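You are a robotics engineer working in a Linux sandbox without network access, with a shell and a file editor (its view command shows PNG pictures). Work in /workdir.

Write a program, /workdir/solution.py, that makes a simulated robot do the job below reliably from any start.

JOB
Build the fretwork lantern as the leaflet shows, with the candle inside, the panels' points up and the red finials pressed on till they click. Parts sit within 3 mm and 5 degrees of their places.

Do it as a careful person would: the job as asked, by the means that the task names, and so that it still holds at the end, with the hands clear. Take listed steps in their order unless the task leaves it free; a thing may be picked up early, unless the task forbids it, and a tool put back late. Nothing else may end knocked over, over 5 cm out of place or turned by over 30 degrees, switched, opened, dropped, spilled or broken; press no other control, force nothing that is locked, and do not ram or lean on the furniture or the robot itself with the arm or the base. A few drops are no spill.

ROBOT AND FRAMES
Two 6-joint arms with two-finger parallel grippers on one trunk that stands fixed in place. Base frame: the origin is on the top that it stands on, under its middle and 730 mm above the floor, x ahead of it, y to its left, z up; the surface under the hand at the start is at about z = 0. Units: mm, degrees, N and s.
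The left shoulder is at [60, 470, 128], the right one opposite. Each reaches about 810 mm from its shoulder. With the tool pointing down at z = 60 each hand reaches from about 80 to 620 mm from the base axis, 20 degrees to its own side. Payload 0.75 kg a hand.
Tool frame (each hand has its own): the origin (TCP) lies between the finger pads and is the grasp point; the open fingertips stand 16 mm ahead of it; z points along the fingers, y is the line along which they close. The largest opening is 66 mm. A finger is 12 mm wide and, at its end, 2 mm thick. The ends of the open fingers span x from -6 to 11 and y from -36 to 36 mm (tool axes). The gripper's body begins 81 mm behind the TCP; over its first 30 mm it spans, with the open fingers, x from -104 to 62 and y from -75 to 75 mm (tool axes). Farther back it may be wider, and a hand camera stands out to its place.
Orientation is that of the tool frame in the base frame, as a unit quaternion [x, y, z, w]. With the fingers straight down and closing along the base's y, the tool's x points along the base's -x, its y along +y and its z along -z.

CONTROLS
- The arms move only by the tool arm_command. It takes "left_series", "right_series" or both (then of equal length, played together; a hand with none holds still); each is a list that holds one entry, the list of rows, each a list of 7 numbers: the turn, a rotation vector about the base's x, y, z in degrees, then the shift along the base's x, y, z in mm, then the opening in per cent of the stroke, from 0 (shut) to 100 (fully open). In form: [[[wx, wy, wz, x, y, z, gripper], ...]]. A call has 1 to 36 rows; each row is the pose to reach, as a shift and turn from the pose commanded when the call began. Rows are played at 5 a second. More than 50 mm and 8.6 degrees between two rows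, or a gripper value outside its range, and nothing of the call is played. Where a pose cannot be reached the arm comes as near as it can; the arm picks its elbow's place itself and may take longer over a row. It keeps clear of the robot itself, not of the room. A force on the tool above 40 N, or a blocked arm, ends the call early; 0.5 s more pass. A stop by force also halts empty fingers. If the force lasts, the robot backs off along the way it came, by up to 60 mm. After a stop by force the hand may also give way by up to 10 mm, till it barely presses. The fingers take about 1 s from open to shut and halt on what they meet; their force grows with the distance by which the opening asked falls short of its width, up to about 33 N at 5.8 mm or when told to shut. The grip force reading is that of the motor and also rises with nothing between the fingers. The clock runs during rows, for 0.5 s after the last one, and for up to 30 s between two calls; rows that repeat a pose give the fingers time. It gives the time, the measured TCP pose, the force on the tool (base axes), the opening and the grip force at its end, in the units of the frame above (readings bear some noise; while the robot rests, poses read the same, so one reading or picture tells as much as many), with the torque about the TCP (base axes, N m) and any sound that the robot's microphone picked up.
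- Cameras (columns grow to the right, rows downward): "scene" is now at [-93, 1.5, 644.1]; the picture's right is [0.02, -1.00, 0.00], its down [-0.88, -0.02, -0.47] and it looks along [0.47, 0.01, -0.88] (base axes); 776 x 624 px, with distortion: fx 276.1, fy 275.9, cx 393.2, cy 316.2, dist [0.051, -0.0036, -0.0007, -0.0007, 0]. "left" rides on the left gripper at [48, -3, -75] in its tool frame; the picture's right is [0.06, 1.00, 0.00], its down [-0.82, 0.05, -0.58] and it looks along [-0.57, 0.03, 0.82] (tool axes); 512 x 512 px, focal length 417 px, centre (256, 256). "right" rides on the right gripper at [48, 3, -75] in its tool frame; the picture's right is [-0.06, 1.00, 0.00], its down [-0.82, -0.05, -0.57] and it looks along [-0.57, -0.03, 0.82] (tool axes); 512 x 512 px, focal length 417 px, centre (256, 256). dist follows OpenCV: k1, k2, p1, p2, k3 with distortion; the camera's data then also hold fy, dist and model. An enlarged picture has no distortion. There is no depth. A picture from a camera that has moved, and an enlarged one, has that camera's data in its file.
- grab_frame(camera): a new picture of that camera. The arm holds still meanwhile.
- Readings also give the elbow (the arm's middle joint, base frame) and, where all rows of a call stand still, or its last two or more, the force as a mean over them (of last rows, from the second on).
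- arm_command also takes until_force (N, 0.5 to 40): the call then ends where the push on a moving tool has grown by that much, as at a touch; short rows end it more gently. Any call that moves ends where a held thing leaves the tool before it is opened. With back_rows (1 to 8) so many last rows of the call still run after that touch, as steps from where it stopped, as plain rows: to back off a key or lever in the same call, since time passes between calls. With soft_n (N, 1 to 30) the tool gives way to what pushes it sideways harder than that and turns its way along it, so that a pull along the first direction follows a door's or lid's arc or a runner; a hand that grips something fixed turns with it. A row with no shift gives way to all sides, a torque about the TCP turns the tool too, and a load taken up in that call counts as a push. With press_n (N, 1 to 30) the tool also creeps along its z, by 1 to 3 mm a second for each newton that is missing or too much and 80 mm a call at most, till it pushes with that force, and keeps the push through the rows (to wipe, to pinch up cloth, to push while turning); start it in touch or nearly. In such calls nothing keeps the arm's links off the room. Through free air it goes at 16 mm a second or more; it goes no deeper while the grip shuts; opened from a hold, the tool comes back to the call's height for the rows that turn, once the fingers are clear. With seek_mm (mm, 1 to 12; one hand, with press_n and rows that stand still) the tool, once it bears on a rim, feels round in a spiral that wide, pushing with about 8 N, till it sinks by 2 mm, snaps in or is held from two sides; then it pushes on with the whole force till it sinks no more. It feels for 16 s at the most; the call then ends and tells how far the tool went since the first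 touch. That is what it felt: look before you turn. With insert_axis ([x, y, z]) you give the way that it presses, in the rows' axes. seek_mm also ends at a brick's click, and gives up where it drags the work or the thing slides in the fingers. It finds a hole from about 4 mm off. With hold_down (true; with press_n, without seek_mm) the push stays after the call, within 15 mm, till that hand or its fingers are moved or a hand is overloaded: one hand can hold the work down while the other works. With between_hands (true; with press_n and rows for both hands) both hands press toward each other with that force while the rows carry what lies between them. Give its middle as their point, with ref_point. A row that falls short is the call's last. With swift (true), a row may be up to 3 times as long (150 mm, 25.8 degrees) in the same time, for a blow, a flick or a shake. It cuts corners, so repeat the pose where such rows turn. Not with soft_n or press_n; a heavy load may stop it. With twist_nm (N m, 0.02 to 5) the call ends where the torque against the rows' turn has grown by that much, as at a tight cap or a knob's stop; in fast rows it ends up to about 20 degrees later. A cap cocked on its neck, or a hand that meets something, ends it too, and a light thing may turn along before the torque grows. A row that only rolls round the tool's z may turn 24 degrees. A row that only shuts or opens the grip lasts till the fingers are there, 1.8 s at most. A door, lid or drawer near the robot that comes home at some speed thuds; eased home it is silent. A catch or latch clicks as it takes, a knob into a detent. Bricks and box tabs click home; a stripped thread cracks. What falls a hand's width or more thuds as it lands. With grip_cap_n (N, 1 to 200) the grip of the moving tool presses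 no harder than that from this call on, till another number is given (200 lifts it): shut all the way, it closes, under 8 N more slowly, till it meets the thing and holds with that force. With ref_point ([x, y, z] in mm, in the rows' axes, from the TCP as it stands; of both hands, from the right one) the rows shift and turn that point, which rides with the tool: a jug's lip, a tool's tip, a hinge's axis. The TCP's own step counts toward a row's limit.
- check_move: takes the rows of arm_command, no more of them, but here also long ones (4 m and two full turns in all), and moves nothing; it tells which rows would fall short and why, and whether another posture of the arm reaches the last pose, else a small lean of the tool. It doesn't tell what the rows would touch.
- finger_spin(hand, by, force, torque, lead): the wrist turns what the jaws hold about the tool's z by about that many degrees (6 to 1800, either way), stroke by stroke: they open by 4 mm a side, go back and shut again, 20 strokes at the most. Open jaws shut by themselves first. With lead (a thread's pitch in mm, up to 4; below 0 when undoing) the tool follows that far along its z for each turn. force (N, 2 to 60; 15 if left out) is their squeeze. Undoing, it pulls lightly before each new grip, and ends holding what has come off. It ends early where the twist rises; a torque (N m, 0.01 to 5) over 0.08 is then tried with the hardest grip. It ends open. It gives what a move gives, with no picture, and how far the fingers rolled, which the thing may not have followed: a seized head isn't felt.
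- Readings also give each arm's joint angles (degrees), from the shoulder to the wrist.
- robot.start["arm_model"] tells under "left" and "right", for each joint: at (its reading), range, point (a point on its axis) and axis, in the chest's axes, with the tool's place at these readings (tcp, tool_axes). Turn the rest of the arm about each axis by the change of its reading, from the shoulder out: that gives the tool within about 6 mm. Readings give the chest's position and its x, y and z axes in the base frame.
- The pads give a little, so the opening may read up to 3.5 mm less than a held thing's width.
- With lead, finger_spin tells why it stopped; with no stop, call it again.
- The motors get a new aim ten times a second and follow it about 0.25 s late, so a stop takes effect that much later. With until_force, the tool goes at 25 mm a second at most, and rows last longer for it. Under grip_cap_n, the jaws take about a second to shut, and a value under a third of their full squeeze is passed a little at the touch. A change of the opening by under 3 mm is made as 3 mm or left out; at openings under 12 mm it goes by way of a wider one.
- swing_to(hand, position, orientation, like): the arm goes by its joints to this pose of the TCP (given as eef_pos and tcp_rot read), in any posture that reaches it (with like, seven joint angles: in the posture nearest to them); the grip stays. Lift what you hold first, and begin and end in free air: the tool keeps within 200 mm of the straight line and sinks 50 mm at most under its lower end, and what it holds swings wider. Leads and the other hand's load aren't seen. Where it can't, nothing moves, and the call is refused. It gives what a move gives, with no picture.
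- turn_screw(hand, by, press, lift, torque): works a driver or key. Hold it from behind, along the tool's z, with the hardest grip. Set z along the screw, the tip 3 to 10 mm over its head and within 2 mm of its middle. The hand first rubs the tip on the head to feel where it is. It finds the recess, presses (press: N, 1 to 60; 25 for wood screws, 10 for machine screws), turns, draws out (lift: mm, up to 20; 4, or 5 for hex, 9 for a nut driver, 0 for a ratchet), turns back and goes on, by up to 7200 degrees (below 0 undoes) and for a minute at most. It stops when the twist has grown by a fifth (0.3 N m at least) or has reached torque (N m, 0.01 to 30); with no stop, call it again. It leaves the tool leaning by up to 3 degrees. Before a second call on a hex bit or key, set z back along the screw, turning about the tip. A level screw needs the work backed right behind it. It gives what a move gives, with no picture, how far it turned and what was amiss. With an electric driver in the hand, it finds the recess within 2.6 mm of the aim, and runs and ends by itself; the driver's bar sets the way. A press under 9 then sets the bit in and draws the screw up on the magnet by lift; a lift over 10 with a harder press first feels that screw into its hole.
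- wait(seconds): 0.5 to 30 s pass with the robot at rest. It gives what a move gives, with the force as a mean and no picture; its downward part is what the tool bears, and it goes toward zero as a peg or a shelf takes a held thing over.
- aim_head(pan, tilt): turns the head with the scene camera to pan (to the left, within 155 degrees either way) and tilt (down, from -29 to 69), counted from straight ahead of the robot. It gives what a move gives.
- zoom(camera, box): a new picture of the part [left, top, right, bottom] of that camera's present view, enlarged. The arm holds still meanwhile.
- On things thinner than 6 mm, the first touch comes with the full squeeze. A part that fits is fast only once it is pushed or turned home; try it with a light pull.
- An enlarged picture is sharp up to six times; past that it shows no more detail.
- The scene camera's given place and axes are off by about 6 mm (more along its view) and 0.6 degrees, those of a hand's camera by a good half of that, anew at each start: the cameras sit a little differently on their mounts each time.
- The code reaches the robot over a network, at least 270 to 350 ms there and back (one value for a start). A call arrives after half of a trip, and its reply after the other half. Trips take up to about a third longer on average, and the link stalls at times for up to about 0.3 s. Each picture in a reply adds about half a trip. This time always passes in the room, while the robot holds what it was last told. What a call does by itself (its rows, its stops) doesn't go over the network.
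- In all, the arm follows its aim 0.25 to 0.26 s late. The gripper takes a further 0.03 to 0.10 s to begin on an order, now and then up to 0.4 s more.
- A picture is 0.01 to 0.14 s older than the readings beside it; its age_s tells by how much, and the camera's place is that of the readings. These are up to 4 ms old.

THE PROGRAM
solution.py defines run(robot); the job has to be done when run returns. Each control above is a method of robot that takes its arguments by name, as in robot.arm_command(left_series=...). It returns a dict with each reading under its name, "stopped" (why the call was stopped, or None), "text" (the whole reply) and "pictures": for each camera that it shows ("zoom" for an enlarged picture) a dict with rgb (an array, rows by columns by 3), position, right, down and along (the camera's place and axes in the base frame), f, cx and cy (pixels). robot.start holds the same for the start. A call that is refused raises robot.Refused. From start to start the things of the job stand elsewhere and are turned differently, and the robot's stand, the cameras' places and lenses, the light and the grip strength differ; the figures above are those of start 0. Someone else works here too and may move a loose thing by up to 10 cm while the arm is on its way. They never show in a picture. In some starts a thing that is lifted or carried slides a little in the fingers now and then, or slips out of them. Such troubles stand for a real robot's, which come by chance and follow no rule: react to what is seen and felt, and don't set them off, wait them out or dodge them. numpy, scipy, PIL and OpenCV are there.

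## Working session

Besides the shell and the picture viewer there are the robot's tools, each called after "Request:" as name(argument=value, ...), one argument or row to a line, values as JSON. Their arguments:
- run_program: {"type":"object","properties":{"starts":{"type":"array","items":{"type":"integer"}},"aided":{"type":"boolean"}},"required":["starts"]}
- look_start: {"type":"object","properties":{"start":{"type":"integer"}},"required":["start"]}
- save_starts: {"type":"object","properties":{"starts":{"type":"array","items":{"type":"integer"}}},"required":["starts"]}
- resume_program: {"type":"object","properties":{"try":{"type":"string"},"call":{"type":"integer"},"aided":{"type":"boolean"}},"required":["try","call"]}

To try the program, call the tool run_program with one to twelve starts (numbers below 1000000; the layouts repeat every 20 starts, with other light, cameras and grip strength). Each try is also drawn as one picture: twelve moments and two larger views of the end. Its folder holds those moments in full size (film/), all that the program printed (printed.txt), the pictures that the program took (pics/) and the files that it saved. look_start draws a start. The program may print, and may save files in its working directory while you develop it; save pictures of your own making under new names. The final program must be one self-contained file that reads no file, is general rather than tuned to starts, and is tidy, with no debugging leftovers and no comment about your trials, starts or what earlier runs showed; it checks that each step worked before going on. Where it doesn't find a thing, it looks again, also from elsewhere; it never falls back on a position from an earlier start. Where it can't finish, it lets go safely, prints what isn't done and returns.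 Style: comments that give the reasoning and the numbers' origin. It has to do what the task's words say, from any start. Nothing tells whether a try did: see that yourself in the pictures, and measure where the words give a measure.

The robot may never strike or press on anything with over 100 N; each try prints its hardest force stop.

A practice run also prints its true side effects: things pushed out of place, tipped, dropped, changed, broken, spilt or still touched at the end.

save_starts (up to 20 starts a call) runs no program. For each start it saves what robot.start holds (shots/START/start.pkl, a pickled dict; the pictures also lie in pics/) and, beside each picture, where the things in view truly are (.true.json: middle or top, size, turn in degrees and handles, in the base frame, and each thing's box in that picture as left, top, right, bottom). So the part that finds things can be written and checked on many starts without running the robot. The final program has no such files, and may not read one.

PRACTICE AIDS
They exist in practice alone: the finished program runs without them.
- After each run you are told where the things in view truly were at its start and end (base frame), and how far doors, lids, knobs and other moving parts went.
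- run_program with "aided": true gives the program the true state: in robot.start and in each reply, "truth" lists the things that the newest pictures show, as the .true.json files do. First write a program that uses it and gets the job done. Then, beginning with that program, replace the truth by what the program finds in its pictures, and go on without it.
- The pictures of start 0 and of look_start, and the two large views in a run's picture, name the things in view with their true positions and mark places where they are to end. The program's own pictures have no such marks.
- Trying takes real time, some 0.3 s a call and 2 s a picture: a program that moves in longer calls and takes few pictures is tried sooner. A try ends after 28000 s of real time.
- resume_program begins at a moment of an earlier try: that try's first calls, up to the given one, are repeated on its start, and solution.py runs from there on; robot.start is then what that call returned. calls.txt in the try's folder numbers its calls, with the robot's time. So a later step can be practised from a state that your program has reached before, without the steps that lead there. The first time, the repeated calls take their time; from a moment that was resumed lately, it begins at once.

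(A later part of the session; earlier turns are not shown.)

```bash
cd /workdir && cat src/j_job.py | sed -n 1,330p
```

```text
# ----------------------------------------------------------------------------
# The job.
# ----------------------------------------------------------------------------
class Job(Table):
    GUIDES = {CANDLE: CUP, PANEL: POST, ROOF: POST, FINIAL: ROOF, COWL: ROOF}       # what each kind goes into
    RELAY = 4.0         # the price of setting a part down and taking it anew
    ELBOW_ROOM = 135.0  # loose parts nearer to the lantern's axis can't be taken once it stands
    RAKE = 150.0        # the length of a stroke that draws a part into reach
    SPARE = np.array([3.5, 2, 14, 4, 4, 6])     # degrees at each joint's end that leave some 10 mm of reach

    def __init__(self, robot):
        super().__init__(robot)
        self.site, self.placed = None, False

    # -- where to build --
    @staticmethod
    def rise(kind):
        """How far above its seat a part is clear of the lantern."""
        return kind.entry + (PIN if kind is PANEL else 0) + 10

    def lift(self, thing):
        if self.built() and apart(thing.pose, self.foot.pose) < FOOT.radius and thing.pose[2, 3] > 12:
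            return self.rise(thing.kind)
        return 28 if thing.rest.rack else 12

    @staticmethod
    def gaps(points, solids):
        """The room round each of these points."""
        flat = points.reshape(-1, 3)
        return np.min([solid.distance(apply(inv(T), flat)) for solid, T in solids], axis=0).reshape(points.shape[:-1])

    def best_site(self, sites, price, margin):
        """Adds to each site's price that of bringing every part to its seat there. Returns the least, and its site."""
        for kind in (PANEL, POST, ROOF, FINIAL, COWL, CUP):
            sources = [handling(self.arms, kind, [thing.pose], self.lift(thing))[0] for thing in self.loose(kind)]
            for seat in kind.seats if sources else []:
                there = handling(self.arms, kind, sites @ seat, self.rise(kind), margin)
                relayed = there.min(axis=1) + (self.RELAY / 2 if kind.standing else np.inf)
                direct = [(there + here - here.min()).min(axis=1) if np.isfinite(here.min()) else relayed
                          for here in sources]
                price = price + np.minimum(direct, relayed).mean(axis=0) * (1.0 if kind.standing is None else 0.5)
            sites, price = (k[np.argsort(price)[:300]] for k in (sites, price))
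        return price[0], sites[0]

    def choose_site(self, fixed=()):
        """The place for the foot at which the arms can best bring every part to its seat. Small parts can be put
        aside, unless they are fixed. A new place should have reach to spare: the foot lands a few millimetres off."""
        sites = np.array([self.foot.pose] + [frame([x, y, 0], rot_z(a)) for x in range(130, 350, 10)
                                             for y in range(-150, 200, 10) for a in range(0, 90, 10)])
        small = [thing for thing in self.loose() if thing.kind.round and thing not in fixed]
        rim = np.array([(x, y, 10, 1) for x, y in itertools.product(range(-64, 65, 16), repeat=2)
                        if max(abs(x), abs(y)) == 64 or x == y == 0])
        room = self.gaps((rim @ sites.transpose(0, 2, 1))[..., :3], self.solids(but=small + [self.foot])).min(axis=1)
        room[0] = 30.0
        sites, price = sites[room > 6], np.maximum(25 - room[room > 6], 0) / 10
        for thing in small:
            price += self.RELAY / 2 * np.array([self.in_the_way(thing, site) for site in sites])
        # The head should see every panel's face, not its edge.
        sight = np.degrees(np.arctan2(*(sites[:, :2, 3] - self.head.eye[:2]).T[::-1]))
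        price += np.maximum(25 - np.abs(wrap([yaw_of(site) for site in sites] - sight, 90)), 0) / 10
        options = [self.best_site(sites[:1], price[:1], 3.0)] + [
            self.best_site(sites, price + extra * self.RELAY, np.maximum(share * self.SPARE, 2.0))
            for share, extra in ((1.0, 0.5), (0.75, 1.5), (0.0, 3.0))]
        self.site = min(options, key=lambda option: option[0])[1]
        log('site', brief(self.site), [round(float(o[0]), 1) for o in options], 'foot', brief(self.foot.pose))  # dev

    @staticmethod
    def beside(thing, site):
        """The gap between a thing and the foot at a site."""
        return np.abs(apply(inv(site), thing.pose[:3, 3])[:2]).max() - 64 - thing.kind.radius

    def in_the_way(self, thing, site):
        if thing.kind in (CUP, CANDLE):         # these are taken while the foot is still bare
            return self.beside(thing, site) < 14
        return apart(thing.pose, site) < self.ELBOW_ROOM + thing.kind.radius

    # -- bringing parts --
    def plan(self, thing, goals, rise, holds=None, tight=False):
        return make_plan(self.ready, self.solids(but=[thing]), thing, self.lift(thing), goals, rise, holds, tight)

    def free_spots(self, thing):
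        """Poses in which a thing can stand out of the lantern's way, each with a price for being cramped or far."""
        kind, site = thing.kind, self.foot.pose if self.built() else self.site
        spots = np.array([frame([x, y, 0], rot_z(a)) for x in range(110, 440, 20) for y in range(-340, 341, 20)
                          for a in ([0] if kind.round else [0, 30, 60])])
        room = self.gaps(spots[:, :3, 3] + 10 * UP, self.solids(but=[thing])) - kind.radius
        far = lengths(spots[:, :3, 3] - site[:3, 3]) > self.ELBOW_ROOM + kind.radius + 10
        free = (room > 15) & (far | (thing is self.foot))
        spots = spots[free]
        return spots, np.maximum(50 - room[free], 0) / 15 + lengths(spots[:, :3, 3] - thing.pose[:3, 3]) / 400

    def onward(self, kind, poses, goals, rise):
        """The price of bringing a part from each of these poses to one of goals."""
        return (handling(self.arms, kind, poses, 12) + handling(self.arms, kind, goals, rise).min(axis=0)).min(axis=1)

    def plan_relay(self, thing, goals, rise):
        """A plan that stands a thing on a free spot from which it can be brought to one of goals,
        at the cost of both moves."""
        kind = thing.kind
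        if kind.standing is None:
            return None
        spots, price = self.free_spots(thing)
        there = handling(self.ready, kind, spots, 12)
        price += (there + handling(self.ready, kind, [thing.pose], self.lift(thing))).min(axis=1)
        price += self.onward(kind, spots, goals, rise)
        best = None
        for k in np.argsort(price)[:5]:
            first = np.isfinite(price[k]) and self.plan(thing, [spots[k]], 12)
            stood = Thing(kind, spots[k], kind.standing)
            second = first and make_plan(self.arms, self.solids(but=[thing]), stood, 12, goals, rise)
            if second:
                first.cost += second.cost + self.RELAY
                best = first if best is None or first.cost < best.cost else best
        return best

    def tipped_poses(self, thing, goals, rise, tilts):
        """For each tilt, a thing's poses in every direction at 15 roomy spots from which it can be brought on."""
        kind, spots = thing.kind, []
        free, price = self.free_spots(thing)
        price += self.onward(kind, free, goals, rise)
        price += np.maximum(90 - self.gaps(free[:, :3, 3] + 10 * UP, self.solids(but=[thing])), 0) / 20
        for k in np.argsort(price):
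            if len(spots) < 15 and all(apart(free[k], spot) > 50 for spot in spots):
                spots.append(free[k])
        return [np.array([spot @ frame(R=rot_z(yaw)) @ T @ frame(R=rot_z(roll)) for spot in spots for yaw in TWELFTHS
                          for roll in (QUARTERS if kind is POST else [0])]) for T in map(kind.tipped, tilts)]

    def plan_righting(self, thing, goals, rise, tight):
        """For a thing that has tumbled: a plan to let go of it so nearly upright that it stands, or else lying so
        that the next grasp can bring it to one of goals or stand it up. One grasp turns it by 100 degrees at most."""
        kind, holds = thing.kind, thing.kind.holds + steep_holds(thing.kind)
        tilts = [*filter(kind.rights_itself, (0, 15, 30, 45)), tilt_of(kind.rests[1].pose)]
        *standing, lying = self.tipped_poses(thing, goals, rise, tilts)
        best = next(filter(None, (self.plan(thing, poses, 12, holds, tight) for poses in standing)), None)
        if best or not self.plan(thing, lying, 12, holds, tight):
            return best
        for pose in lying[np.argsort(self.onward(kind, lying, goals, rise))]:
            first, laid = self.plan(thing, [pose], 12, holds, tight), Thing(kind, pose, thing.rest)
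            second = first and (self.plan(laid, goals, rise) or self.plan(laid, standing[-1], 12, holds))
            if second:
                first.cost += second.cost
                best = first if best is None or first.cost < best.cost else best
                if best.cost < 2 * self.RELAY:
                    break
        return best

    def shoves(self, thing):
        """Free shifts over the table, the most promising first, after which a thing that is hemmed in could be
        picked up. There are none for a thing that is racked, lies on another, bears others or might topple."""
        kind, solids = thing.kind, self.solids(but=[thing])
        cloud, holds = apply(thing.pose, kind.cloud), kind.holds + (steep_holds(kind) if thing.tumbled else [])

        def pick_up(shift):
            there = Thing(kind, shifted(thing.pose, shift), thing.rest)
            return make_plan(self.ready, solids, there, 12, [there.pose], 12, holds)

        low = cloud[:, 2].min() < 4 and cloud[:, 2].max() < 50
        if not low or thing.rest.rack or thing is self.foot and self.built() or pick_up(np.zeros(3)):
            return []
        least, options = min(self.gaps(cloud, solids).min(), 4.0) - 2.0, []
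        for way in (rot_z(a)[:, 0] for a in ALL_ROUND):
            for far in range(10, 140, 10):
                if self.gaps(cloud + far * way, solids).min() < least:
                    break
                plan = far % 30 == 10 and far > 10 and pick_up(far * way)
                options += [(plan.cost + far / 30, far * way)] if plan else []
        return [shift for _, shift in sorted(options, key=lambda option: option[0])]

    def stroke(self, thing, shift):
        """An arm, a pose and a move with which the shut fingers shift a thing: from behind, or the foot by its recess.
        None if there is no room for that."""
        way, middle = unit(shift), apply(thing.pose, thing.kind.core).mean(axis=0)
        if thing is self.foot:
            start, idle = apply(thing.pose, (FOOT_TOP - RECESS_DEPTH) * UP), RECESS_RADIUS - 10
        else:
            behind = ((middle - apply(thing.pose, thing.kind.cloud)) @ way).max() + 18
            start, idle = (middle - behind * way) * (1, 1, 0) + 5 * UP, 12
        move, ways = shift + idle * way, []
        for arm, lean in itertools.product(self.ready, LEANS):
            poses = np.array([frame(start, rot_z(yaw)) @ fingertip(lean)[0] for yaw in ALL_ROUND])
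            prices = strain(arm, poses, 12) + strain(arm, shifted(poses, move), 12) + (lean / 22) ** 2
            ways += [(price, arm, T) for price, T in zip(prices, poses) if np.isfinite(price)]
        rooms = {arm: [Room(arm, self.solids(but), 0.0) for but in ([], [thing])] for arm in self.ready}
        for _, arm, T in sorted(ways, key=lambda way: way[0]):
            before, after = rooms[arm]
            if (before.along(shifted(T, 5 * UP), 25 * UP, 1.0) > 0 and after.along(T, move, 1.0) > 0
                    and after.along(shifted(T, move), 30 * UP, 1.0) > 0):
                return arm, T, move
        return None

    def shove(self, thing):
        """Shifts a thing that no grasp can get at, in steps, so that the arm won't press on if it catches."""
        for shift in self.shoves(thing)[:12]:
            stroke = self.stroke(thing, shift)
            if stroke:
                break
        else:
            raise Trouble(f"neither arm can bring the {thing.kind.name} to its place")
        arm, T, move = stroke
        log(thing.kind.name, 'SHOVE', arm.name, 'lean', round(180 - tilt_of(T)), brief(thing.pose), shift)  # dev
        self.use(arm)
        self.go(arm, arm.joints_for(shifted(T, 30 * UP)), opening=0.0)
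        arm.slide(shifted(T, 8 * UP), pace=4)
        for share in np.linspace(0, 1, 2 + int(norm(move) / 15)):
            goal = shifted(T, share * move - 2 * UP)
            arm.slide(goal, pace=3, free=False)
            log('   shoving', difference(arm.tool, goal), arm.reply[arm.name + '_wrist_force'])  # dev
            if norm(difference(arm.tool, goal)[:3]) > 15:       # friction alone keeps the hand up to 10 mm behind
                break
        arm.slide(shifted(arm.tool, 30 * UP), pace=4, free=False)
        thing.pose, thing.sure, thing.tried = shifted(thing.pose, share * shift), False, []
        self.examine(thing)

    def fetch(self, things, goals, rise, holds=None):
        """Takes one of the things in a grasp that serves for one of goals, by way of a free spot if need be."""
        for thing in things:
            if not thing.sure:
                self.examine(thing)
        for _ in range(7):
            direct = list(filter(None, (self.plan(thing, goals, rise, holds) for thing in things)))
            plans, tumbled = direct.copy(), [thing for thing in things if thing.tumbled]
            if all(plan.cost > 2 * self.RELAY for plan in direct):
                plans += filter(None, (self.plan_relay(thing, goals, rise) for thing in things))
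            if not plans:
                plans += filter(None, (self.plan_righting(t, goals, rise, tight=False) for t in tumbled))
            if all(plan.thing.tries(plan.arm, plan.grasp) for plan in plans):       # none, or only what has failed
                direct += filter(None, (self.plan(thing, goals, rise, holds, tight=True) for thing in things))
                plans += direct
            if not plans:
                plans = list(filter(None, (self.plan_righting(t, goals, rise, tight=True) for t in tumbled)))
            if not plans:
                self.shove(things[0])
                continue
            plan = min(plans, key=lambda p: p.cost)
            log(plan.thing.kind.name, 'direct' if plan in direct else 'RELAY', plan.arm.name, round(plan.cost, 1), 'lean', round(180 - tilt_of(plan.grasp)), brief(plan.thing.pose @ plan.turn), brief(plan.goal))  # dev
            if self.take(plan, self.lift(plan.thing)):
                if plan in direct:
                    return plan.arm
                self.set_down(plan.arm, plan.goal)
        raise Trouble(f"the {things[0].kind.name} can't be got hold of")

    def station(self, arm, goals, rise):
        """Of the held part's poses at goals, the best one for the way that it is held now."""
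        kind = arm.load.kind
        room = Room(arm, self.solids(), kind.opening)
        goal = best_station(room, kind, goals, inv(arm.hold), rise, tight=True, held=True)[1]
        if goal is None:
            raise Trouble(f"the {kind.name} can't be put in its place as it is held")
        return goal

    def is_shut_in(self, thing):
        """Whether the lantern, once it stands, will keep the hands from a part that they must lean over it to take."""
        solids = self.solids(but=[self.foot] + [other for other in self.loose() if other.kind.round])
        tower = [(box((-72, 72), (-72, 72), (0, EAVES + 45)), self.site)]
        plans = [make_plan(self.arms, solids + more, thing, 12, [thing.pose], 12) for more in ([], tower)]
        return plans[0] and (plans[1] is None or plans[1].cost > plans[0].cost + 2 * self.RELAY)

    def plan_aside(self, thing):
        """A plan that takes a small part out of the lantern's way, if it is in it."""
        kind = thing.kind
        late = kind in (FINIAL, COWL)           # these are taken when the lantern stands
        if not (kind.round and self.in_the_way(thing, self.site) or late and self.is_shut_in(thing)):
            return None
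        if not thing.sure:
            self.examine(thing)
        goals, rise = shifted(self.site @ kind.seats, kind.proud * UP), self.rise(kind)
        return self.plan_relay(thing, goals, rise) or thing.tumbled and self.plan_righting(thing, goals, rise, False)

    def clear_site(self):
        for _ in range(12):
            plan = next(filter(None, map(self.plan_aside, self.loose())), None)
            if plan is None:
                return
            log(plan.thing.kind.name, 'ASIDE', plan.arm.name, round(plan.cost, 1), 'lean', round(180 - tilt_of(plan.grasp)), brief(plan.thing.pose @ plan.turn), brief(plan.goal))  # dev
            if self.take(plan, self.lift(plan.thing)):
                self.set_down(plan.arm, plan.goal)

    def on_site(self, within):
        """Whether the foot is within so many millimetres, and as many degrees, of its site."""
        turn = wrap(yaw_of(self.foot.pose) - yaw_of(self.site), 90)
        return apart(self.foot.pose, self.site) < within and abs(turn) < within and tilt_of(self.foot.pose) < 4

    def blockers(self):
        """The small parts that stand where the foot is to go."""
        return [thing for thing in self.loose() if thing.kind.round and self.beside(thing, self.site) < 5]

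    def place_foot(self):
        """Clears the site and brings the foot there; and again if it stands badly once the arms are calibrated
        on it, or if someone moves it while it is bare."""
        self.needed(FOOT)
        if self.built() or self.placed and self.on_site(8):
            return
        if self.busy and (self.busy.load is not self.foot or self.blockers()):
            self.put_back(self.busy)
        for _ in range(3):
            if not self.busy:
                self.clear_site()
            if self.blockers() and not self.on_site(3):
                self.choose_site(fixed=self.blockers())
                continue
            if self.busy or not self.on_site(3):
                arm = self.busy or self.fetch([self.foot], [self.site], 12)
                self.set_down(arm, self.station(arm, [self.site], 12))
            self.calibrate_all()
            self.hunt_all()
            self.choose_site()
            if self.on_site(3):
                break
        self.site = self.foot.pose
        self.clear_site()
        self.placed = True

    # -- putting parts in --
    def guides(self, kind, place):
        return [g for g in self.built(self.GUIDES.get(kind, FOOT)) if apart(g.place, place) < 70]

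    def post_lookout(self, arm, kind, place):
        """Brings the other hand's camera to where it sees the held part from the side. The hand's own camera
        looks along the pads, and can hardly tell how a part has swung between them."""
        other = next((other for other in self.ready if other is not arm), None)
        if other is None or self.lookout:
            return
        mouth = shifted(self.foot.pose @ place, (kind.entry + 2) * UP)
        marks, across = apply(mouth, np.vstack([kind.tips, kind.core])), arm.tool[:3, 1]
        weights = np.r_[np.full(len(kind.tips), 1 / len(kind.tips)), np.full(len(kind.core), 1 / len(kind.core))]
        screens = self.solids() + arm.solids(arm.readings(shifted(arm.tool, (mouth - arm.carried)[:3, 3])))
        room = self.room(other, also=arm.solids(arm.readings(shifted(arm.tool, -self.rise(kind) * UP))))
```

```bash
cd /workdir && sed -n 1,95p src/e_arm.py; sed -n 330,420p src/e_arm.py; cat dev/t_reach.py; cat dev/t_self.py; grep -l "out of reach" runs/0[5-7]*/log.txt 2>/dev/null
```

```text
# ----------------------------------------------------------------------------
# An arm. Its joints read up to five degrees off and stick within a dead band, so every move
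# is worked out in joint angles, corrected for both, and only then turned into rows.
# ----------------------------------------------------------------------------
class Trouble(Exception):
    """A step that didn't work out, in words."""


class Deadlock(Trouble):
    """A trouble that further tries would only make worse."""


def wedge(*levels):
    """A body through the cross-sections (z, x from, x to, y from, y to)."""
    return Solid([(x, y, z) for z, x0, x1, y0, y1 in levels for x in (x0, x1) for y in (y0, y1)])


# The hand in its tool frame, measured in pictures from the other hand's camera. A finger's y counts from its face.
FINGER = [wedge((16.3, -2, 9.3, -0.3, 2.6), (-37, -23, 19.5, 2.5, 27)),
          wedge((-37, -23, 19.5, 2.5, 27), (-52, -29, 29, 3.5, 29), (-80, -20, 20, 4.5, 29))]
HAND_BODY = [box((-20, 20), (-76, 76), (-99, -74)),         # the rail
             box((-39, 20), (-28, 28), (-116, -84)),        # its motor
             wedge((-72, 52, 53, -9, 9), (-85, 20, 62, -9, 9), (-95, 20, 50, -9, 9)),       # the camera
             box((-120, -36), (-24, 24), (-144, -92)),      # a bracket on the other side
             box((-39, 30), (-36, 36), (-228, -116))]       # the wrist
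PAD = np.array([3.5, 0.0, 12.0])        # where the fingers press on what they hold
TIP = np.array([3.5, 0.0, 16.3])        # the middle of the shut fingers' end


def fingers(tool, opening):
    return [(piece, tool @ np.diag([1.0, side, 1, 1]) @ frame([0, opening / 2, 0]))
            for side in (1, -1) for piece in FINGER]


class Arm:
    # Link lengths and the upper arm's crank (mm, degrees), fitted to the readings.
    UPPER, CRANK, FORE, HAND = 305.85, 11.21, 300.0, 199.7
    # Joint ranges with a margin. The waist is refused beyond -55 and 76 degrees ("would meet the
    # robot's body"), and the wrist is kept bent, away from the posture where two of its axes line up.
    LOW = np.array([-50.0, -95.0, 24.0, -150.0, 12.0, -170.0])
    HIGH = np.array([75.0, 68.0, 165.0, 150.0, 123.0, 170.0])
    STIFFNESS = np.array([1.0, 3.3, 2.3, 0.3, 0.65, 0.2])       # N m a degree, from the readings under load
    STROKE = 66.0

    def __init__(self, robot, name):
        self.robot, self.name = robot, name
        self.side = 1 if name == "right" else -1
        self.shoulder = np.array([60.0, -470.0 * self.side, 128.1])
        self.errors = np.zeros(15)      # of the joints' zeros, the camera's mount and the base's place
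        self._read(robot.start)
        self.lens = View(robot.start["pictures"][name])
        self.mount = inv(self.forward(self.q)) @ self.lens.pose
        self.aim = self.q.copy()        # the joint angles last commanded
        self.aim_known = False
        self.asked = self.STROKE        # the opening last commanded
        self.snapped = False            # whether a snap has been heard
        self.load, self.hold = None, None       # the thing in the fingers, and its pose in the tool frame
        # A joint comes to rest at its aim, plus its droop, less its dead band in the way that it went.
        # Both are learnt on the move, from these typical values on.
        self.droop = np.array([0.0, 0.7, 0.6, 0.0, 0.0, 0.0])
        self.band = np.array([0.33, 0.62, 0.5, 0.16, 0.13, 0.33])
        self.doubt = np.array([np.diag([b, 0.25 * b]) ** 2 for b in self.band])

    # -- kinematics --
    def links(self, q):
        """The elbow, the wrist and the tool's pose for true joint angles."""
        R = rot_z(self.side * q[0])
        elbow = self.shoulder + R @ rot_y(q[1] + self.CRANK)[:, 2] * self.UPPER
        R = R @ rot_y(q[1] + q[2])
        wrist = elbow + R[:, 2] * self.FORE
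        R = R @ rot_z(self.side * q[3]) @ rot_y(q[4]) @ rot_z(self.side * q[5])
        return elbow, wrist, frame(wrist + R[:, 2] * self.HAND, R)

    def forward(self, q):
        return self.links(q)[2]

    def backward(self, T):
        """The true joint angles for a tool pose, or for many; not numbers where the arm is too short."""
        x, y, z = np.moveaxis(T[..., :3, 3] - self.HAND * T[..., :3, 2] - self.shoulder, -1, 0)
        bearing, slope, far = np.arctan2(y, x), np.arctan2(np.hypot(x, y), z), np.sqrt(x * x + y * y + z * z)
        with np.errstate(invalid="ignore"):
            upper = slope - np.arccos((self.UPPER ** 2 + far ** 2 - self.FORE ** 2) / (2 * self.UPPER * far))
            fore = slope + np.arccos((self.FORE ** 2 + far ** 2 - self.UPPER ** 2) / (2 * self.FORE * far))
        x, y, z = np.moveaxis(T[..., :3, :3], (-2, -1), (0, 1))         # the tool's axes, turned into the forearm's
        x, y = np.cos(bearing) * x + np.sin(bearing) * y, np.cos(bearing) * y - np.sin(bearing) * x
        x, z = np.cos(fore) * x - np.sin(fore) * z, np.sin(fore) * x + np.cos(fore) * z
        q = [self.side * bearing, upper, fore - upper, self.side * np.arctan2(y[2], x[2]),
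             np.arccos(np.clip(z[2], -1, 1)), self.side * np.arctan2(z[1], -z[0])]
        return np.degrees(np.stack(q, axis=-1)) + (0, -self.CRANK, self.CRANK, 0, 0, 0)

    def tool_at(self, q):
        """The tool's true pose at these readings."""
        return shifted(self.forward(q + self.errors[:6]), self.errors[12:])
def run(robot):
    print(robot.start["arm_model"]["right"])
    arms={n:Arm(robot,n) for n in("left","right")}
    def ask(n,T):
        a=arms[n]; start=frame(robot.start[n+"_eef_pos"],Rotation.from_quat(robot.start[n+"_tcp_rot"]).as_matrix())
        row=np.r_[np.roll(difference(T,start),3),50].tolist()
        try: t=robot.check_move(**{n+"_series":[[row]]})["text"]
        except robot.Refused as e: t='REFUSED '+str(e)
        print(n,T[:3,3].round(),T[:3,2].round(2),a.readings(T).round(),t[:420].replace('\n',' | '))
    for yaw,lean in ((180,0),(90,0),(180,30),(200,45),(200,56),(150,45),(90,45)):
        ask("right",frame([-69,-99,25],pointing(yaw,lean)))
    for yaw,lean in ((90,0),(180,0),(180,30),(180,45)):
        ask("right",frame([10,-275,25],pointing(yaw,lean)))
    for p,yaw,lean in (((23,234),128,0),((23,234),-52,0),((85,226),38,0),((85,226),218,0),((85,226),218,15),((31,296),38,0),((93,288),128,0)):
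        ask("left",frame([*p,35],pointing(yaw,lean)))
import re
def run(robot):
    ROBOT[0]=Counted(robot)
    arm=Arm(robot,'right'); other=Arm(robot,'left')
    for a in (other,arm):
        a.fix_aim(); a.follow(a.between(a.q,a.joints_for(frame([250,-430*a.side,260],pointing(0))),30))
    rng=np.random.default_rng(1); out=[]
    for n in range(260):
        while True:
            b=np.radians(rng.uniform(-20,100)); r=rng.uniform(60,210)
            T=frame(arm.shoulder*(1,1,0)+(r*np.cos(b),r*np.sin(b),rng.choice([15,30,80,200])),pointing(rng.uniform(-180,180),rng.uniform(-40,50)))
            q=arm.joints_for(T,1)
            if q is not None and abs(q[3])<90: break
        far=shifted(T,130*unit((T[:3,3]-arm.shoulder)*(1,1,0))); q0=arm.joints_for(far)
        if q0 is None: continue
        path=np.vstack([np.linspace(arm.aim,q0,7)[1:],np.linspace(q0,q,31)[1:]])
        start=arm.forward(arm.aim)
        rows=[np.r_[np.roll(difference(arm.forward(a),start),3),100].tolist() for a in path]
        try: t=robot.check_move(right_series=[rows])['text']
        except robot.Refused as e: t='REF '+str(e)
        out.append((path,t))
    pickle.dump(out,open('self.pkl','wb'))
runs/056_start143/log.txt
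runs/058_start1010/log.txt
runs/062_start2016/log.txt
runs/068_start4015/log.txt
runs/069_start4015/log.txt
runs/069_start4035/log.txt
runs/074_start4035/log.txt
```

```bash
cd /workdir && cat src/i_cell.py
```

```text
# ----------------------------------------------------------------------------
# The work table: what stands on it, and the moves that every step is made of.
# ----------------------------------------------------------------------------
class Table:
    def __init__(self, robot):
        self.robot = robot
        self.arms = [Arm(robot, "left"), Arm(robot, "right")]
        self.calibration = Calibration(self.arms)
        self.things, self.lost, self.leaflet, self.racks = [], [], [], []
        self.foot = None
        self.lookout = None         # the arm whose camera watches the other one work, if any
        robot.aim_head(pan=0, tilt=62)          # from here on the head stays still, so that it can be calibrated
        self.head = View(robot.grab_frame(camera="scene")["pictures"]["scene"])

    # -- what is where --
    def solids(self, but=()):
        """All that stands on the table."""
        but = [*but, *(arm.load for arm in self.arms)]
        parts = [s for thing in self.things if thing not in but for s in thing.solids()]
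        return STAND + self.leaflet + self.racks + parts

    def loose(self, kind=None):
        return [thing for thing in self.things if kind in (None, thing.kind) and thing.seat is None]

    def built(self, kind=None):
        return [thing for thing in self.things if kind in (None, thing.kind) and thing.seat is not None]

    def lacking(self, kind):
        return kind.count - sum(thing.kind is kind for thing in self.things)

    @property
    def busy(self):
        """The arm that holds something, if any."""
        return next((arm for arm in self.arms if arm.load), None)

    def forget(self, thing):
        self.things.remove(thing)
        self.lost.append(thing)
        if thing is self.foot:
            self.foot = None

    def lantern(self, parts):
        """The foot and these parts as one shape."""
        shape = FOOT.shape
        for part in parts:
            shape = shape.joined(part.kind.shape, part.seat)
        return shape

    def put(self, thing, pose):
        thing.pose = pose
        if thing is self.foot:
            for part in self.built():
                part.pose = pose @ part.seat

    def fit(self, views, thing, guesses, sigma, tries=700):
        """The best fit of a thing from any of these guesses, with everything else hiding it."""
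        others = self.solids(but=[thing])
        others += [s for arm in self.arms if arm.load not in (None, thing) for s in arm.load.solids()]
        fits = [fit_pose(views, thing.kind.shape, guess, sigma, others, tries) for guess in guesses]
        return max(fits, key=lambda fit: fit.merit)

    # -- the head's view --
    def head_shot(self, point):
        """The sharpest picture that the head can give of what is round a point."""
        view = enlarged(self.robot, "scene", self.head, point, 6)
        view.pose, view.screens = self.head.pose, [s for arm in self.arms for s in arm.solids()]
        return view

    def find(self, view, kind, count, anywhere, but=None):
        """Poses and rests of up to count further parts in a picture: as the kit is laid out, or however they are."""
        known = [thing for thing in self.things if thing not in (but, *(arm.load for arm in self.arms))]
        floors = []
        if anywhere and (kind.round or kind is POST):       # their colour shows against the foot and the roof
            floors = self.racks + [s for thing in known if thing.kind in (FOOT, ROOF) for s in thing.solids()]
        search = Search(view, self.leaflet + [s for thing in known for s in thing.solids()], floors)
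        racked = [thing.pose for thing in self.loose(kind) if thing.rest.rack and thing in known]
        return search.find(kind, count, kind.rests + kind.leanings if anywhere else kind.rests[:1], racked)

    def search(self, view, anywhere):
        """Looks in a picture for the parts that are lacking."""
        for kind in (POST, PANEL, FOOT, ROOF, COWL, CUP, CANDLE, FINIAL):       # the tall ones hide the others
            for pose, rest in self.find(view, kind, self.lacking(kind), anywhere) if self.lacking(kind) else []:
                thing = Thing(kind, pose, rest, sure=not anywhere or bool(rest.rack))
                thing.tried = [way for old in self.lost if old.kind is kind and apart(old.pose, pose) < 15
                               for way in old.tried]
                self.things.append(thing)
                self.racks += [(rest.rack, upright(pose))] if rest.rack else []
                log('   found', kind.name, (kind.rests + kind.leanings).index(rest), brief(pose))  # dev
        self.foot = next(iter(self.loose(FOOT)), None)

    def overview(self):
        self.use(self.busy)
        view = overview(self.robot)
        view.pose, view.screens = self.head.pose, [s for arm in self.arms for s in arm.solids() + arm.load_solids()]
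        return view

    def survey(self):
        """Finds the leaflet and the kit as it is laid out, with its racks."""
        view = self.overview()
        self.things, self.racks = [self.foot] if self.foot else [], []
        self.leaflet = find_leaflet(view)
        self.search(view, anywhere=False)

    def locate(self):
        """Makes sure that everything is where it was, and looks for what isn't."""
        view = self.overview()
        if not self.follow_lantern(view):
            self.use(None)          # a hand and what it holds may hide it
            view = self.overview()
            if not self.follow_lantern(view):
                if self.built():
                    raise Trouble("the lantern is not to be seen")
                self.forget(self.foot)
        for thing in self.loose():
            if thing is not self.foot and thing not in [arm.load for arm in self.arms]:
                fit = self.fit([view], thing, [thing.pose], np.multiply(thing.rest.sigma, (0.7, 0.7, 0.3, 1, 1, 0.4)))
                if fit.support < 0.55 and fit.count > 15:
                    log('   gone', thing.kind.name, brief(thing.pose), fit.support, fit.count)  # dev
                    self.forget(thing)
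                elif fit.support > 0.7 and apart(fit.pose, thing.pose) > 3:
                    thing.pose = fit.pose
        self.search(view, anywhere=True)

    def follow_lantern(self, view):
        """Finds the lantern again, though it may have been moved by 10 cm and turned. Returns False if it can't."""
        if self.foot is None or self.foot in [arm.load for arm in self.arms]:
            return True
        parts, here = self.built(), self.foot.pose
        shape, others = self.lantern(parts), self.solids(but=[self.foot] + parts)
        fit = fit_pose([view], shape, here, [3, 3, 0.3, 0.1, 0.1, 2], others)
        if fit.support < 0.65:
            search = Search(view, [])
            likeness = [(kind, search.likeness(kind)) for kind in {FOOT} | {part.kind for part in parts}]
            core = {kind: np.vstack([apply(part.seat, kind.core) for part in parts if part.kind is kind] or [kind.core])
                    for kind, _ in likeness}
            guesses = [nudged(here, [x, y, 0, 0, 0, a]) for x in range(-120, 121, 8) for y in range(-120, 121, 8)
                       for a in range(-40, 45, 10)]
            guesses.sort(key=lambda T: -sum(sample(image, view.project(apply(T, core[kind]))).sum()
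                                            for kind, image in likeness))
            fit = max((fit_pose([view], shape, T, [5, 5, 0.3, 0.1, 0.1, 5], [], tries=700) for T in guesses[:12]),
                      key=lambda fit: fit.merit)
        log('   lantern', round(fit.support, 2), fit.count, difference(fit.pose, here))  # dev
        if fit.support < 0.55 or fit.count < 60:
            return False
        if apart(fit.pose, here) > 2 or abs(difference(fit.pose, here)[5]) > 1:
            self.put(self.foot, upright(shifted(fit.pose, -fit.pose[2, 3] * UP)))
        return True

    def needed(self, kind):
        """The loose parts of a kind, of which there must be one."""
        if not self.loose(kind):
            self.hunt(kind)
        if not self.loose(kind):
            raise Trouble(f"no {kind.name} is to be seen")
        return self.loose(kind)

    def hunt_all(self):
        for kind in KIT:
            if self.lacking(kind):
                self.hunt(kind)

    def hunt(self, kind):
        """Looks for a lacking part with the hands' cameras, first where the head can't see.
        An arm that isn't calibrated sees things up to 30 mm off, and would take known ones for new."""
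        points = table_grid(25.0).reshape(-1, 3) + 10 * UP
        points = points[(points[:, 0] < 520) & (np.abs(points[:, 1]) < 420)]
        solids, wanted = self.solids(), self.lacking(kind)
        worth = 1.0 + 12 * hidden(self.head.eye, points, solids + [s for arm in self.arms for s in arm.solids()], 8.0)
        for arm, _ in itertools.product(self.ready or self.arms, range(4)):
            if self.lacking(kind) < wanted:
                return
            self.use(arm)
            room, best = self.room(arm), None
            for q in arm.viewpoints(points, 330, 450)[:80]:
                view = arm.view_at(q)
                seen = view.shows(points, 25) & (view.project(points)[:, 1] < 300) & (lengths(points - view.eye) < 550)
                seen[seen] = ~hidden(view.eye, points[seen], solids, 5.0)
                if (best is None or worth @ seen > worth @ best[1]) and room.at(q, 45.0) >= 45.0:
                    best = (q, seen)
            if best:
                self.go(arm, best[0], Arm.STROKE)
                worth[best[1]] *= 0.1
                self.search(arm.look(), anywhere=True)

    # -- moves --
    def room(self, arm, also=()):
        others = [s for other in self.arms if other is not arm for s in other.solids() + other.load_solids()]
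        opening = max(arm.opening, arm.asked)
        return Room(arm, [*self.solids(), *others, *also], opening, arm.load and arm.load.kind, arm.hold)

    def go(self, arm, q, opening=None):
        if q is None:
            raise Trouble(f"the {arm.name} arm can't reach that far")
        if Room(arm, self.solids(), arm.opening if opening is None else opening).at(q, 0.0) < -5:
            raise Trouble(f"the {arm.name} hand has no room there")        # as when a part has swung in its fingers
        arm.fix_aim()
        arm.asked = arm.asked if opening is None else opening
        arm.follow(self.room(arm).route(q))

    def use(self, arm):
        """Parks every other arm beside its own base, where it is out of the way and of the head's view."""
        self.lookout = None
        for other in self.arms:
            q = other.joints_for(frame([250, -430 * other.side, 260], pointing(0)))
            if other is not arm and np.abs(q - other.q).max() > 8:
                self.go(other, q)

    # -- calibration --
    def calibrate(self, arm):
        """Looks at the foot from one posture after another, each the most telling, till none tells much."""
        cal, misses = self.calibration, 0
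        self.use(arm)
        for _ in range(10):
            room, solids = self.room(arm), self.solids(but=[self.foot])
            marks = apply(cal.foot, [(*c, FOOT_TOP) for c in CORNERS + square(62)])
            choice = [q for q in arm.viewpoints([apply(cal.foot, FOOT_TOP * UP)], 230, 360)[:70]
                      if hidden(arm.camera_at(q)[:3, 3], marks, solids, 3.0).sum() < 2 and room.at(q, 45.0) >= 45.0]
            q = max(choice[:35], key=lambda q: cal.worth(arm, q) - np.abs(q - arm.q).max() / 150, default=None)
            if q is None or cal.worth(arm, q) < 1.0:
                return
            self.go(arm, q)
            misses = 0 if cal.observe(arm, arm.look(), solids) else misses + 1
            if misses > 1:
                raise Trouble("the foot isn't where it was")
            self.put(self.foot, cal.foot)

    def calibrate_all(self):
        """First the arms; then the head's camera, good to 6 mm and 0.6 degrees, is made to agree with them."""
        vague = not self.calibration.sights
        self.calibration.new_place(upright(shifted(self.foot.pose, -self.foot.pose[2, 3] * UP)), 8 if vague else 3, 1.5)
        for arm in sorted(self.arms, key=lambda arm: apart(arm.tool, self.foot.pose)):
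            self.calibrate(arm)
        self.use(None)
        view = self.head_shot(self.foot.pose[:3, 3])
        spread = spread_about(frame(view.eye), self.foot.pose, [5, 5, 7, 0.5, 0.5, 0.5]) * (1.0 if vague else 0.16)
        fit = fit_pose([view], FOOT.shape, self.foot.pose, spread, self.solids(but=[self.foot]), tries=5000)
        if fit.support < 0.65:
            raise Trouble("the foot isn't where it was")
        self.head.correct(self.foot.pose @ inv(fit.pose))
        log('calibrated', brief(self.foot.pose), difference(fit.pose, self.foot.pose), [sum(s[0] is arm for s in self.calibration.sights) for arm in self.arms], *[arm.errors for arm in self.arms])  # dev

    @property
    def ready(self):
        """The arms that have seen enough of the foot to be trusted."""
        return [arm for arm in self.arms if sum(sight[0] is arm for sight in self.calibration.sights) >= 3]

    # -- taking and leaving --
    def face(self, post, views):
        """Gives a post the quarter turn that puts its grooves where the pictures show them; its edges can hardly tell.
        A groove is darker than the wood on either side, or the table shows through it: its contrast is 0.25 or more,
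        and that of a plain face 0.18 at the most. Returns whether the post had to be turned."""
        middles = np.array([(x, 0, POST_BODY) for x in (-6.3, -7.5, -8.7)] + [(-10, 0, z) for z in (30, 50, 70, 90)])
        marks = (middles[:, None] + [(0, 0, 0), (0, -6, 0), (0, 6, 0)]).reshape(-1, 3)
        normals = np.where(middles[:, 2:] == POST_BODY, UP, (-1, 0, 0))
        poses, grooved = [post.pose @ frame(R=rot_z(a)) for a in QUARTERS], np.zeros(4)
        screens = self.solids(but=[post]) + post.solids()[:1]       # the last is its pin
        for view, (k, T) in itertools.product(views, enumerate(poses)):
            points = apply(T, marks)
            clear = view.shows(points) & ~hidden(view.eye, points, screens + view.screens, 0.8)
            facing = (unit(view.eye - points[::3]) * (normals @ T[:3, :3].T)).sum(axis=1) > 0.25
            seen = facing & clear.reshape(-1, 3).all(axis=1)
            colours = view.colours(view.project(points).reshape(-1, 3, 2))
            looks = np.dstack([np.log(colours.sum(axis=2) + 10), 3 * warmth(colours)])
            contrast = lengths(looks[:, 1:] - looks[:, :1]).min(axis=1)
            grooved[k] += np.median(contrast[seen]) - 0.22 if seen.any() else 0
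        best = np.argmax(grooved + np.roll(grooved, -1) + (0.05, 0, 0, 0))
        log('   grooves', grooved, 'TURNED' if best else '')  # dev
        post.pose = poses[best]
        return best > 0

    def see(self, thing, view):
        """Puts a thing's pose right from a hand's picture, in which it may also turn up elsewhere or upset."""
        kind, before = thing.kind, thing.pose
        guesses = [before @ frame(R=rot_z(a)) for a in (QUARTERS if kind is POST else [0])]
        fit = self.fit([view], thing, guesses, [*thing.rest.sigma[:5], min(thing.rest.sigma[5], 3)], 2500)
        log('   seen', round(fit.support, 2), difference(fit.pose, before))  # dev
        found = [(fit.pose, thing.rest)] if fit.support > 0.7 else []
        for pose, rest in [] if found and thing.sure else self.find(view, kind, 1, anywhere=True, but=thing):
            other = self.fit([view], thing, [pose], [1.0] * 6, 2500)
            if not found or other.merit > fit.merit - 0.05 * fit.count:
                found = [(pose, rest)]
            log('   refound', kind.name, round(fit.merit), round(other.merit), fit.count, other.count, (kind.rests + kind.leanings).index(rest), brief(pose))  # dev
        if not found:
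            self.forget(thing)
            raise Trouble(f"the {kind.name} isn't where it was")
        (thing.pose, thing.rest), thing.sure = found[0], True
        if kind is POST:
            self.face(thing, [view])
        if apart(thing.pose, before) > 15:
            thing.tried = []

    def examine(self, thing):
        """Takes a hand's camera to a thing: from afar it can't be told how a fallen part lies."""
        core, solids = apply(thing.pose, thing.kind.core), self.solids(but=[thing])
        for arm in sorted(self.ready, key=lambda arm: norm(arm.shoulder - core[0])):
            room, near = self.room(arm), 150 + 2 * thing.kind.radius
            choice = [q for q in arm.viewpoints([core.mean(axis=0)], near, near + 90)[:80]
                      if not hidden(arm.camera_at(q)[:3, 3], core, solids, 2.0).any() and room.at(q, 30.0) >= 30.0]
            if choice:
                self.use(arm)
                self.go(arm, min(choice, key=lambda q: strain(arm, arm.tool_at(q), 0)), Arm.STROKE)
                return self.see(thing, arm.look())

    def reconcile(self, views, thing, guess, spread):
        """A hand's camera that sees little of the lantern is placed only roughly by it. The held part, which the
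        other cameras see too, places it better. Returns whether the first view has been put right that way."""
        if views[0].slack is None or len(views) == 1:
            return False
        slack, views[0].slack = np.pad(views[0].slack, (0, 3)), None
        own = self.fit(views[:1], thing, [guess], spread)
        rest = self.fit(views[1:], thing, [own.pose], own.covariance + slack)
        if min(own.support, rest.support) < 0.8:
            return False
        shift = slack @ np.linalg.solve(own.covariance + slack, difference(rest.pose, own.pose))
        views[0].correct(frame(shift[:3]))
        log('      reconciled', shift[:3], round(own.support, 2), round(rest.support, 2))  # dev
        return True

    def see_load(self, arm, views, sigma):
        """Finds how the hand holds its part. The first picture is the hand's own.
        A part may slide down and swing between the pads, but it can hardly move across them."""
        thing, tool = arm.load, views[0].tool
        guess, pad = tool @ arm.hold, tool @ frame(PAD)
        firm = spread_about(pad, guess, [sigma] * 4 + [1.5, sigma])
        fit = self.fit(views, thing, [guess], firm)
        if fit.support < 0.8 and self.reconcile(views, thing, guess, firm):
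            return self.see_load(arm, views, sigma)
        for enough, slides, swings, spread in ((0.92, (0, 5, 10), [0], [2.5, 0.6, 2.5, 1.2, 2.5, 0.8]),
                                               (0.7, (0, 10, 20), range(-45, 46, 15), [4, 1, 4, 2, 5, 1.5])):
            if fit.support < enough:
                guesses = [shifted(pad @ frame(R=rot_y(swing)) @ inv(pad) @ guess, -slide * UP)
                           for slide in slides for swing in swings]
                other = self.fit(views, thing, guesses, spread_about(pad, guess, spread), 7500 // len(guesses))
                fit = other if other.merit > fit.merit + 0.15 * fit.count else fit
        if fit.support < 0.65 and len(views) > 1:       # the cameras disagree: go by the nearer ones
            return self.see_load(arm, views[:-1], sigma)
        if fit.support < 0.6:
            raise Trouble(f"the {thing.kind.name} isn't in the fingers as it should be")
        if norm(difference(fit.pose @ inv(guess) @ pad, pad)[:3]) > 2.5 or norm(difference(fit.pose, guess)[3:]) > 4: log('   SLID', round(fit.support, 2), difference(fit.pose @ inv(guess) @ pad, pad))  # dev
        # A round part's turn about its own axis can't be seen, and stays as it was.
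        thing.pose = fit.pose @ frame(R=rot_z(yaw_of(inv(fit.pose) @ guess) if thing.kind.round else 0))
        arm.hold = inv(tool) @ thing.pose

    def vantage(self, arm, T):
        """The nearest posture back along the fingers from T at which the hand has 12 mm to spare."""
        room = self.room(arm)
        for back, up in itertools.product(np.arange(BACK_OFF, 140, 10), (0, 15)):
            q = arm.joints_for(shifted(T, up * UP - back * T[:3, 2]))
            if q is not None and room.at(q, 12.0) >= 12.0:
                return q
        return arm.joints_for(shifted(T, -BACK_OFF * T[:3, 2]))

    def take(self, plan, lift):
        """Looks at the thing from close by, grips it and lifts it.
        Returns False, with the thing's pose put right, if that isn't what the plan counted on."""
        arm, thing, kind = plan.arm, plan.thing, plan.thing.kind
        before, turn = thing.pose, plan.turn
        self.use(arm)
        thing.tried.append((arm, plan.grasp))
        self.go(arm, self.vantage(arm, before @ turn @ plan.grasp), kind.opening)
        self.see(thing, arm.look())
        if apart(thing.pose, before) > 5 or norm(difference(thing.pose, before)[3:]) > 8:
            del thing.tried[-1:]
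            return False
        T = thing.pose @ turn @ plan.grasp
        arm.slide(shifted(T, -25 * T[:3, 2]), pace=8)
        arm.slide(T, pace=6)
        if norm(difference(arm.tool, T)[:3]) > 8:
            raise Trouble(f"the fingers can't get round the {kind.name}")
        arm.settle(T, PAD, within=1.0, tries=4)
        hold = inv(arm.tool) @ thing.pose @ turn
        hold[1, 3] = inv(plan.grasp)[1, 3]          # the fingers centre what they close on
        arm.grip(0.0)
        if not max(kind.width - 4.5, 1.2) < arm.opening < kind.width + 3:          # the pads give by up to 3.5 mm
            raise Trouble(f"the fingers didn't close on the {kind.name}")
        arm.load, arm.hold, thing.home = thing, hold, thing.pose @ turn
        thing.seat, thing.place, thing.done = None, None, False
        if arm.by_mast:
            arm.draw_back(BACK_OFF)
        else:
            arm.slide(shifted(arm.tool, lift * UP), pace=4, free=False)
        self.see_load(arm, [arm.look()], 1.5)
        log('   hold', difference(arm.hold, inv(plan.grasp)), arm.opening)  # dev
        return True

    def leave(self, arm):
        """Opens the fingers and draws them back. The thing is taken to stay where the hand had it."""
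        thing = arm.load
        thing.pose, arm.load, arm.hold = arm.carried, None, None
        arm.grip(thing.kind.opening)
        arm.draw_back(BACK_OFF)

    def set_down(self, arm, goal):
        """Puts the held thing on the table, and looks how it stays there."""
        thing = arm.load
        self.go(arm, arm.joints_for(shifted(goal, 12 * UP) @ inv(arm.hold)))
        for push in (2.0, 5.0, 8.0):
            self.see_load(arm, [arm.look()], 0.5)
            arm.slide(shifted(goal, -push * UP) @ inv(arm.hold), pace=3, free=False)
            short = arm.carried[2, 3] - goal[2, 3]
            if short < 2 or arm.pressure > 6:
                break
        if short > 8:           # far from the foot, an arm's heights are off by up to 5 mm
            raise Trouble(f"something lies where the {thing.kind.name} was to go")
        self.leave(arm)
        thing.rest, thing.tried = thing.kind.standing or thing.rest, []
        thing.sure = tilt_of(goal) < 1 and thing.rest is thing.kind.standing
        thing.pose = upright(thing.pose) if thing.sure else thing.pose
        self.see(thing, arm.look())
```

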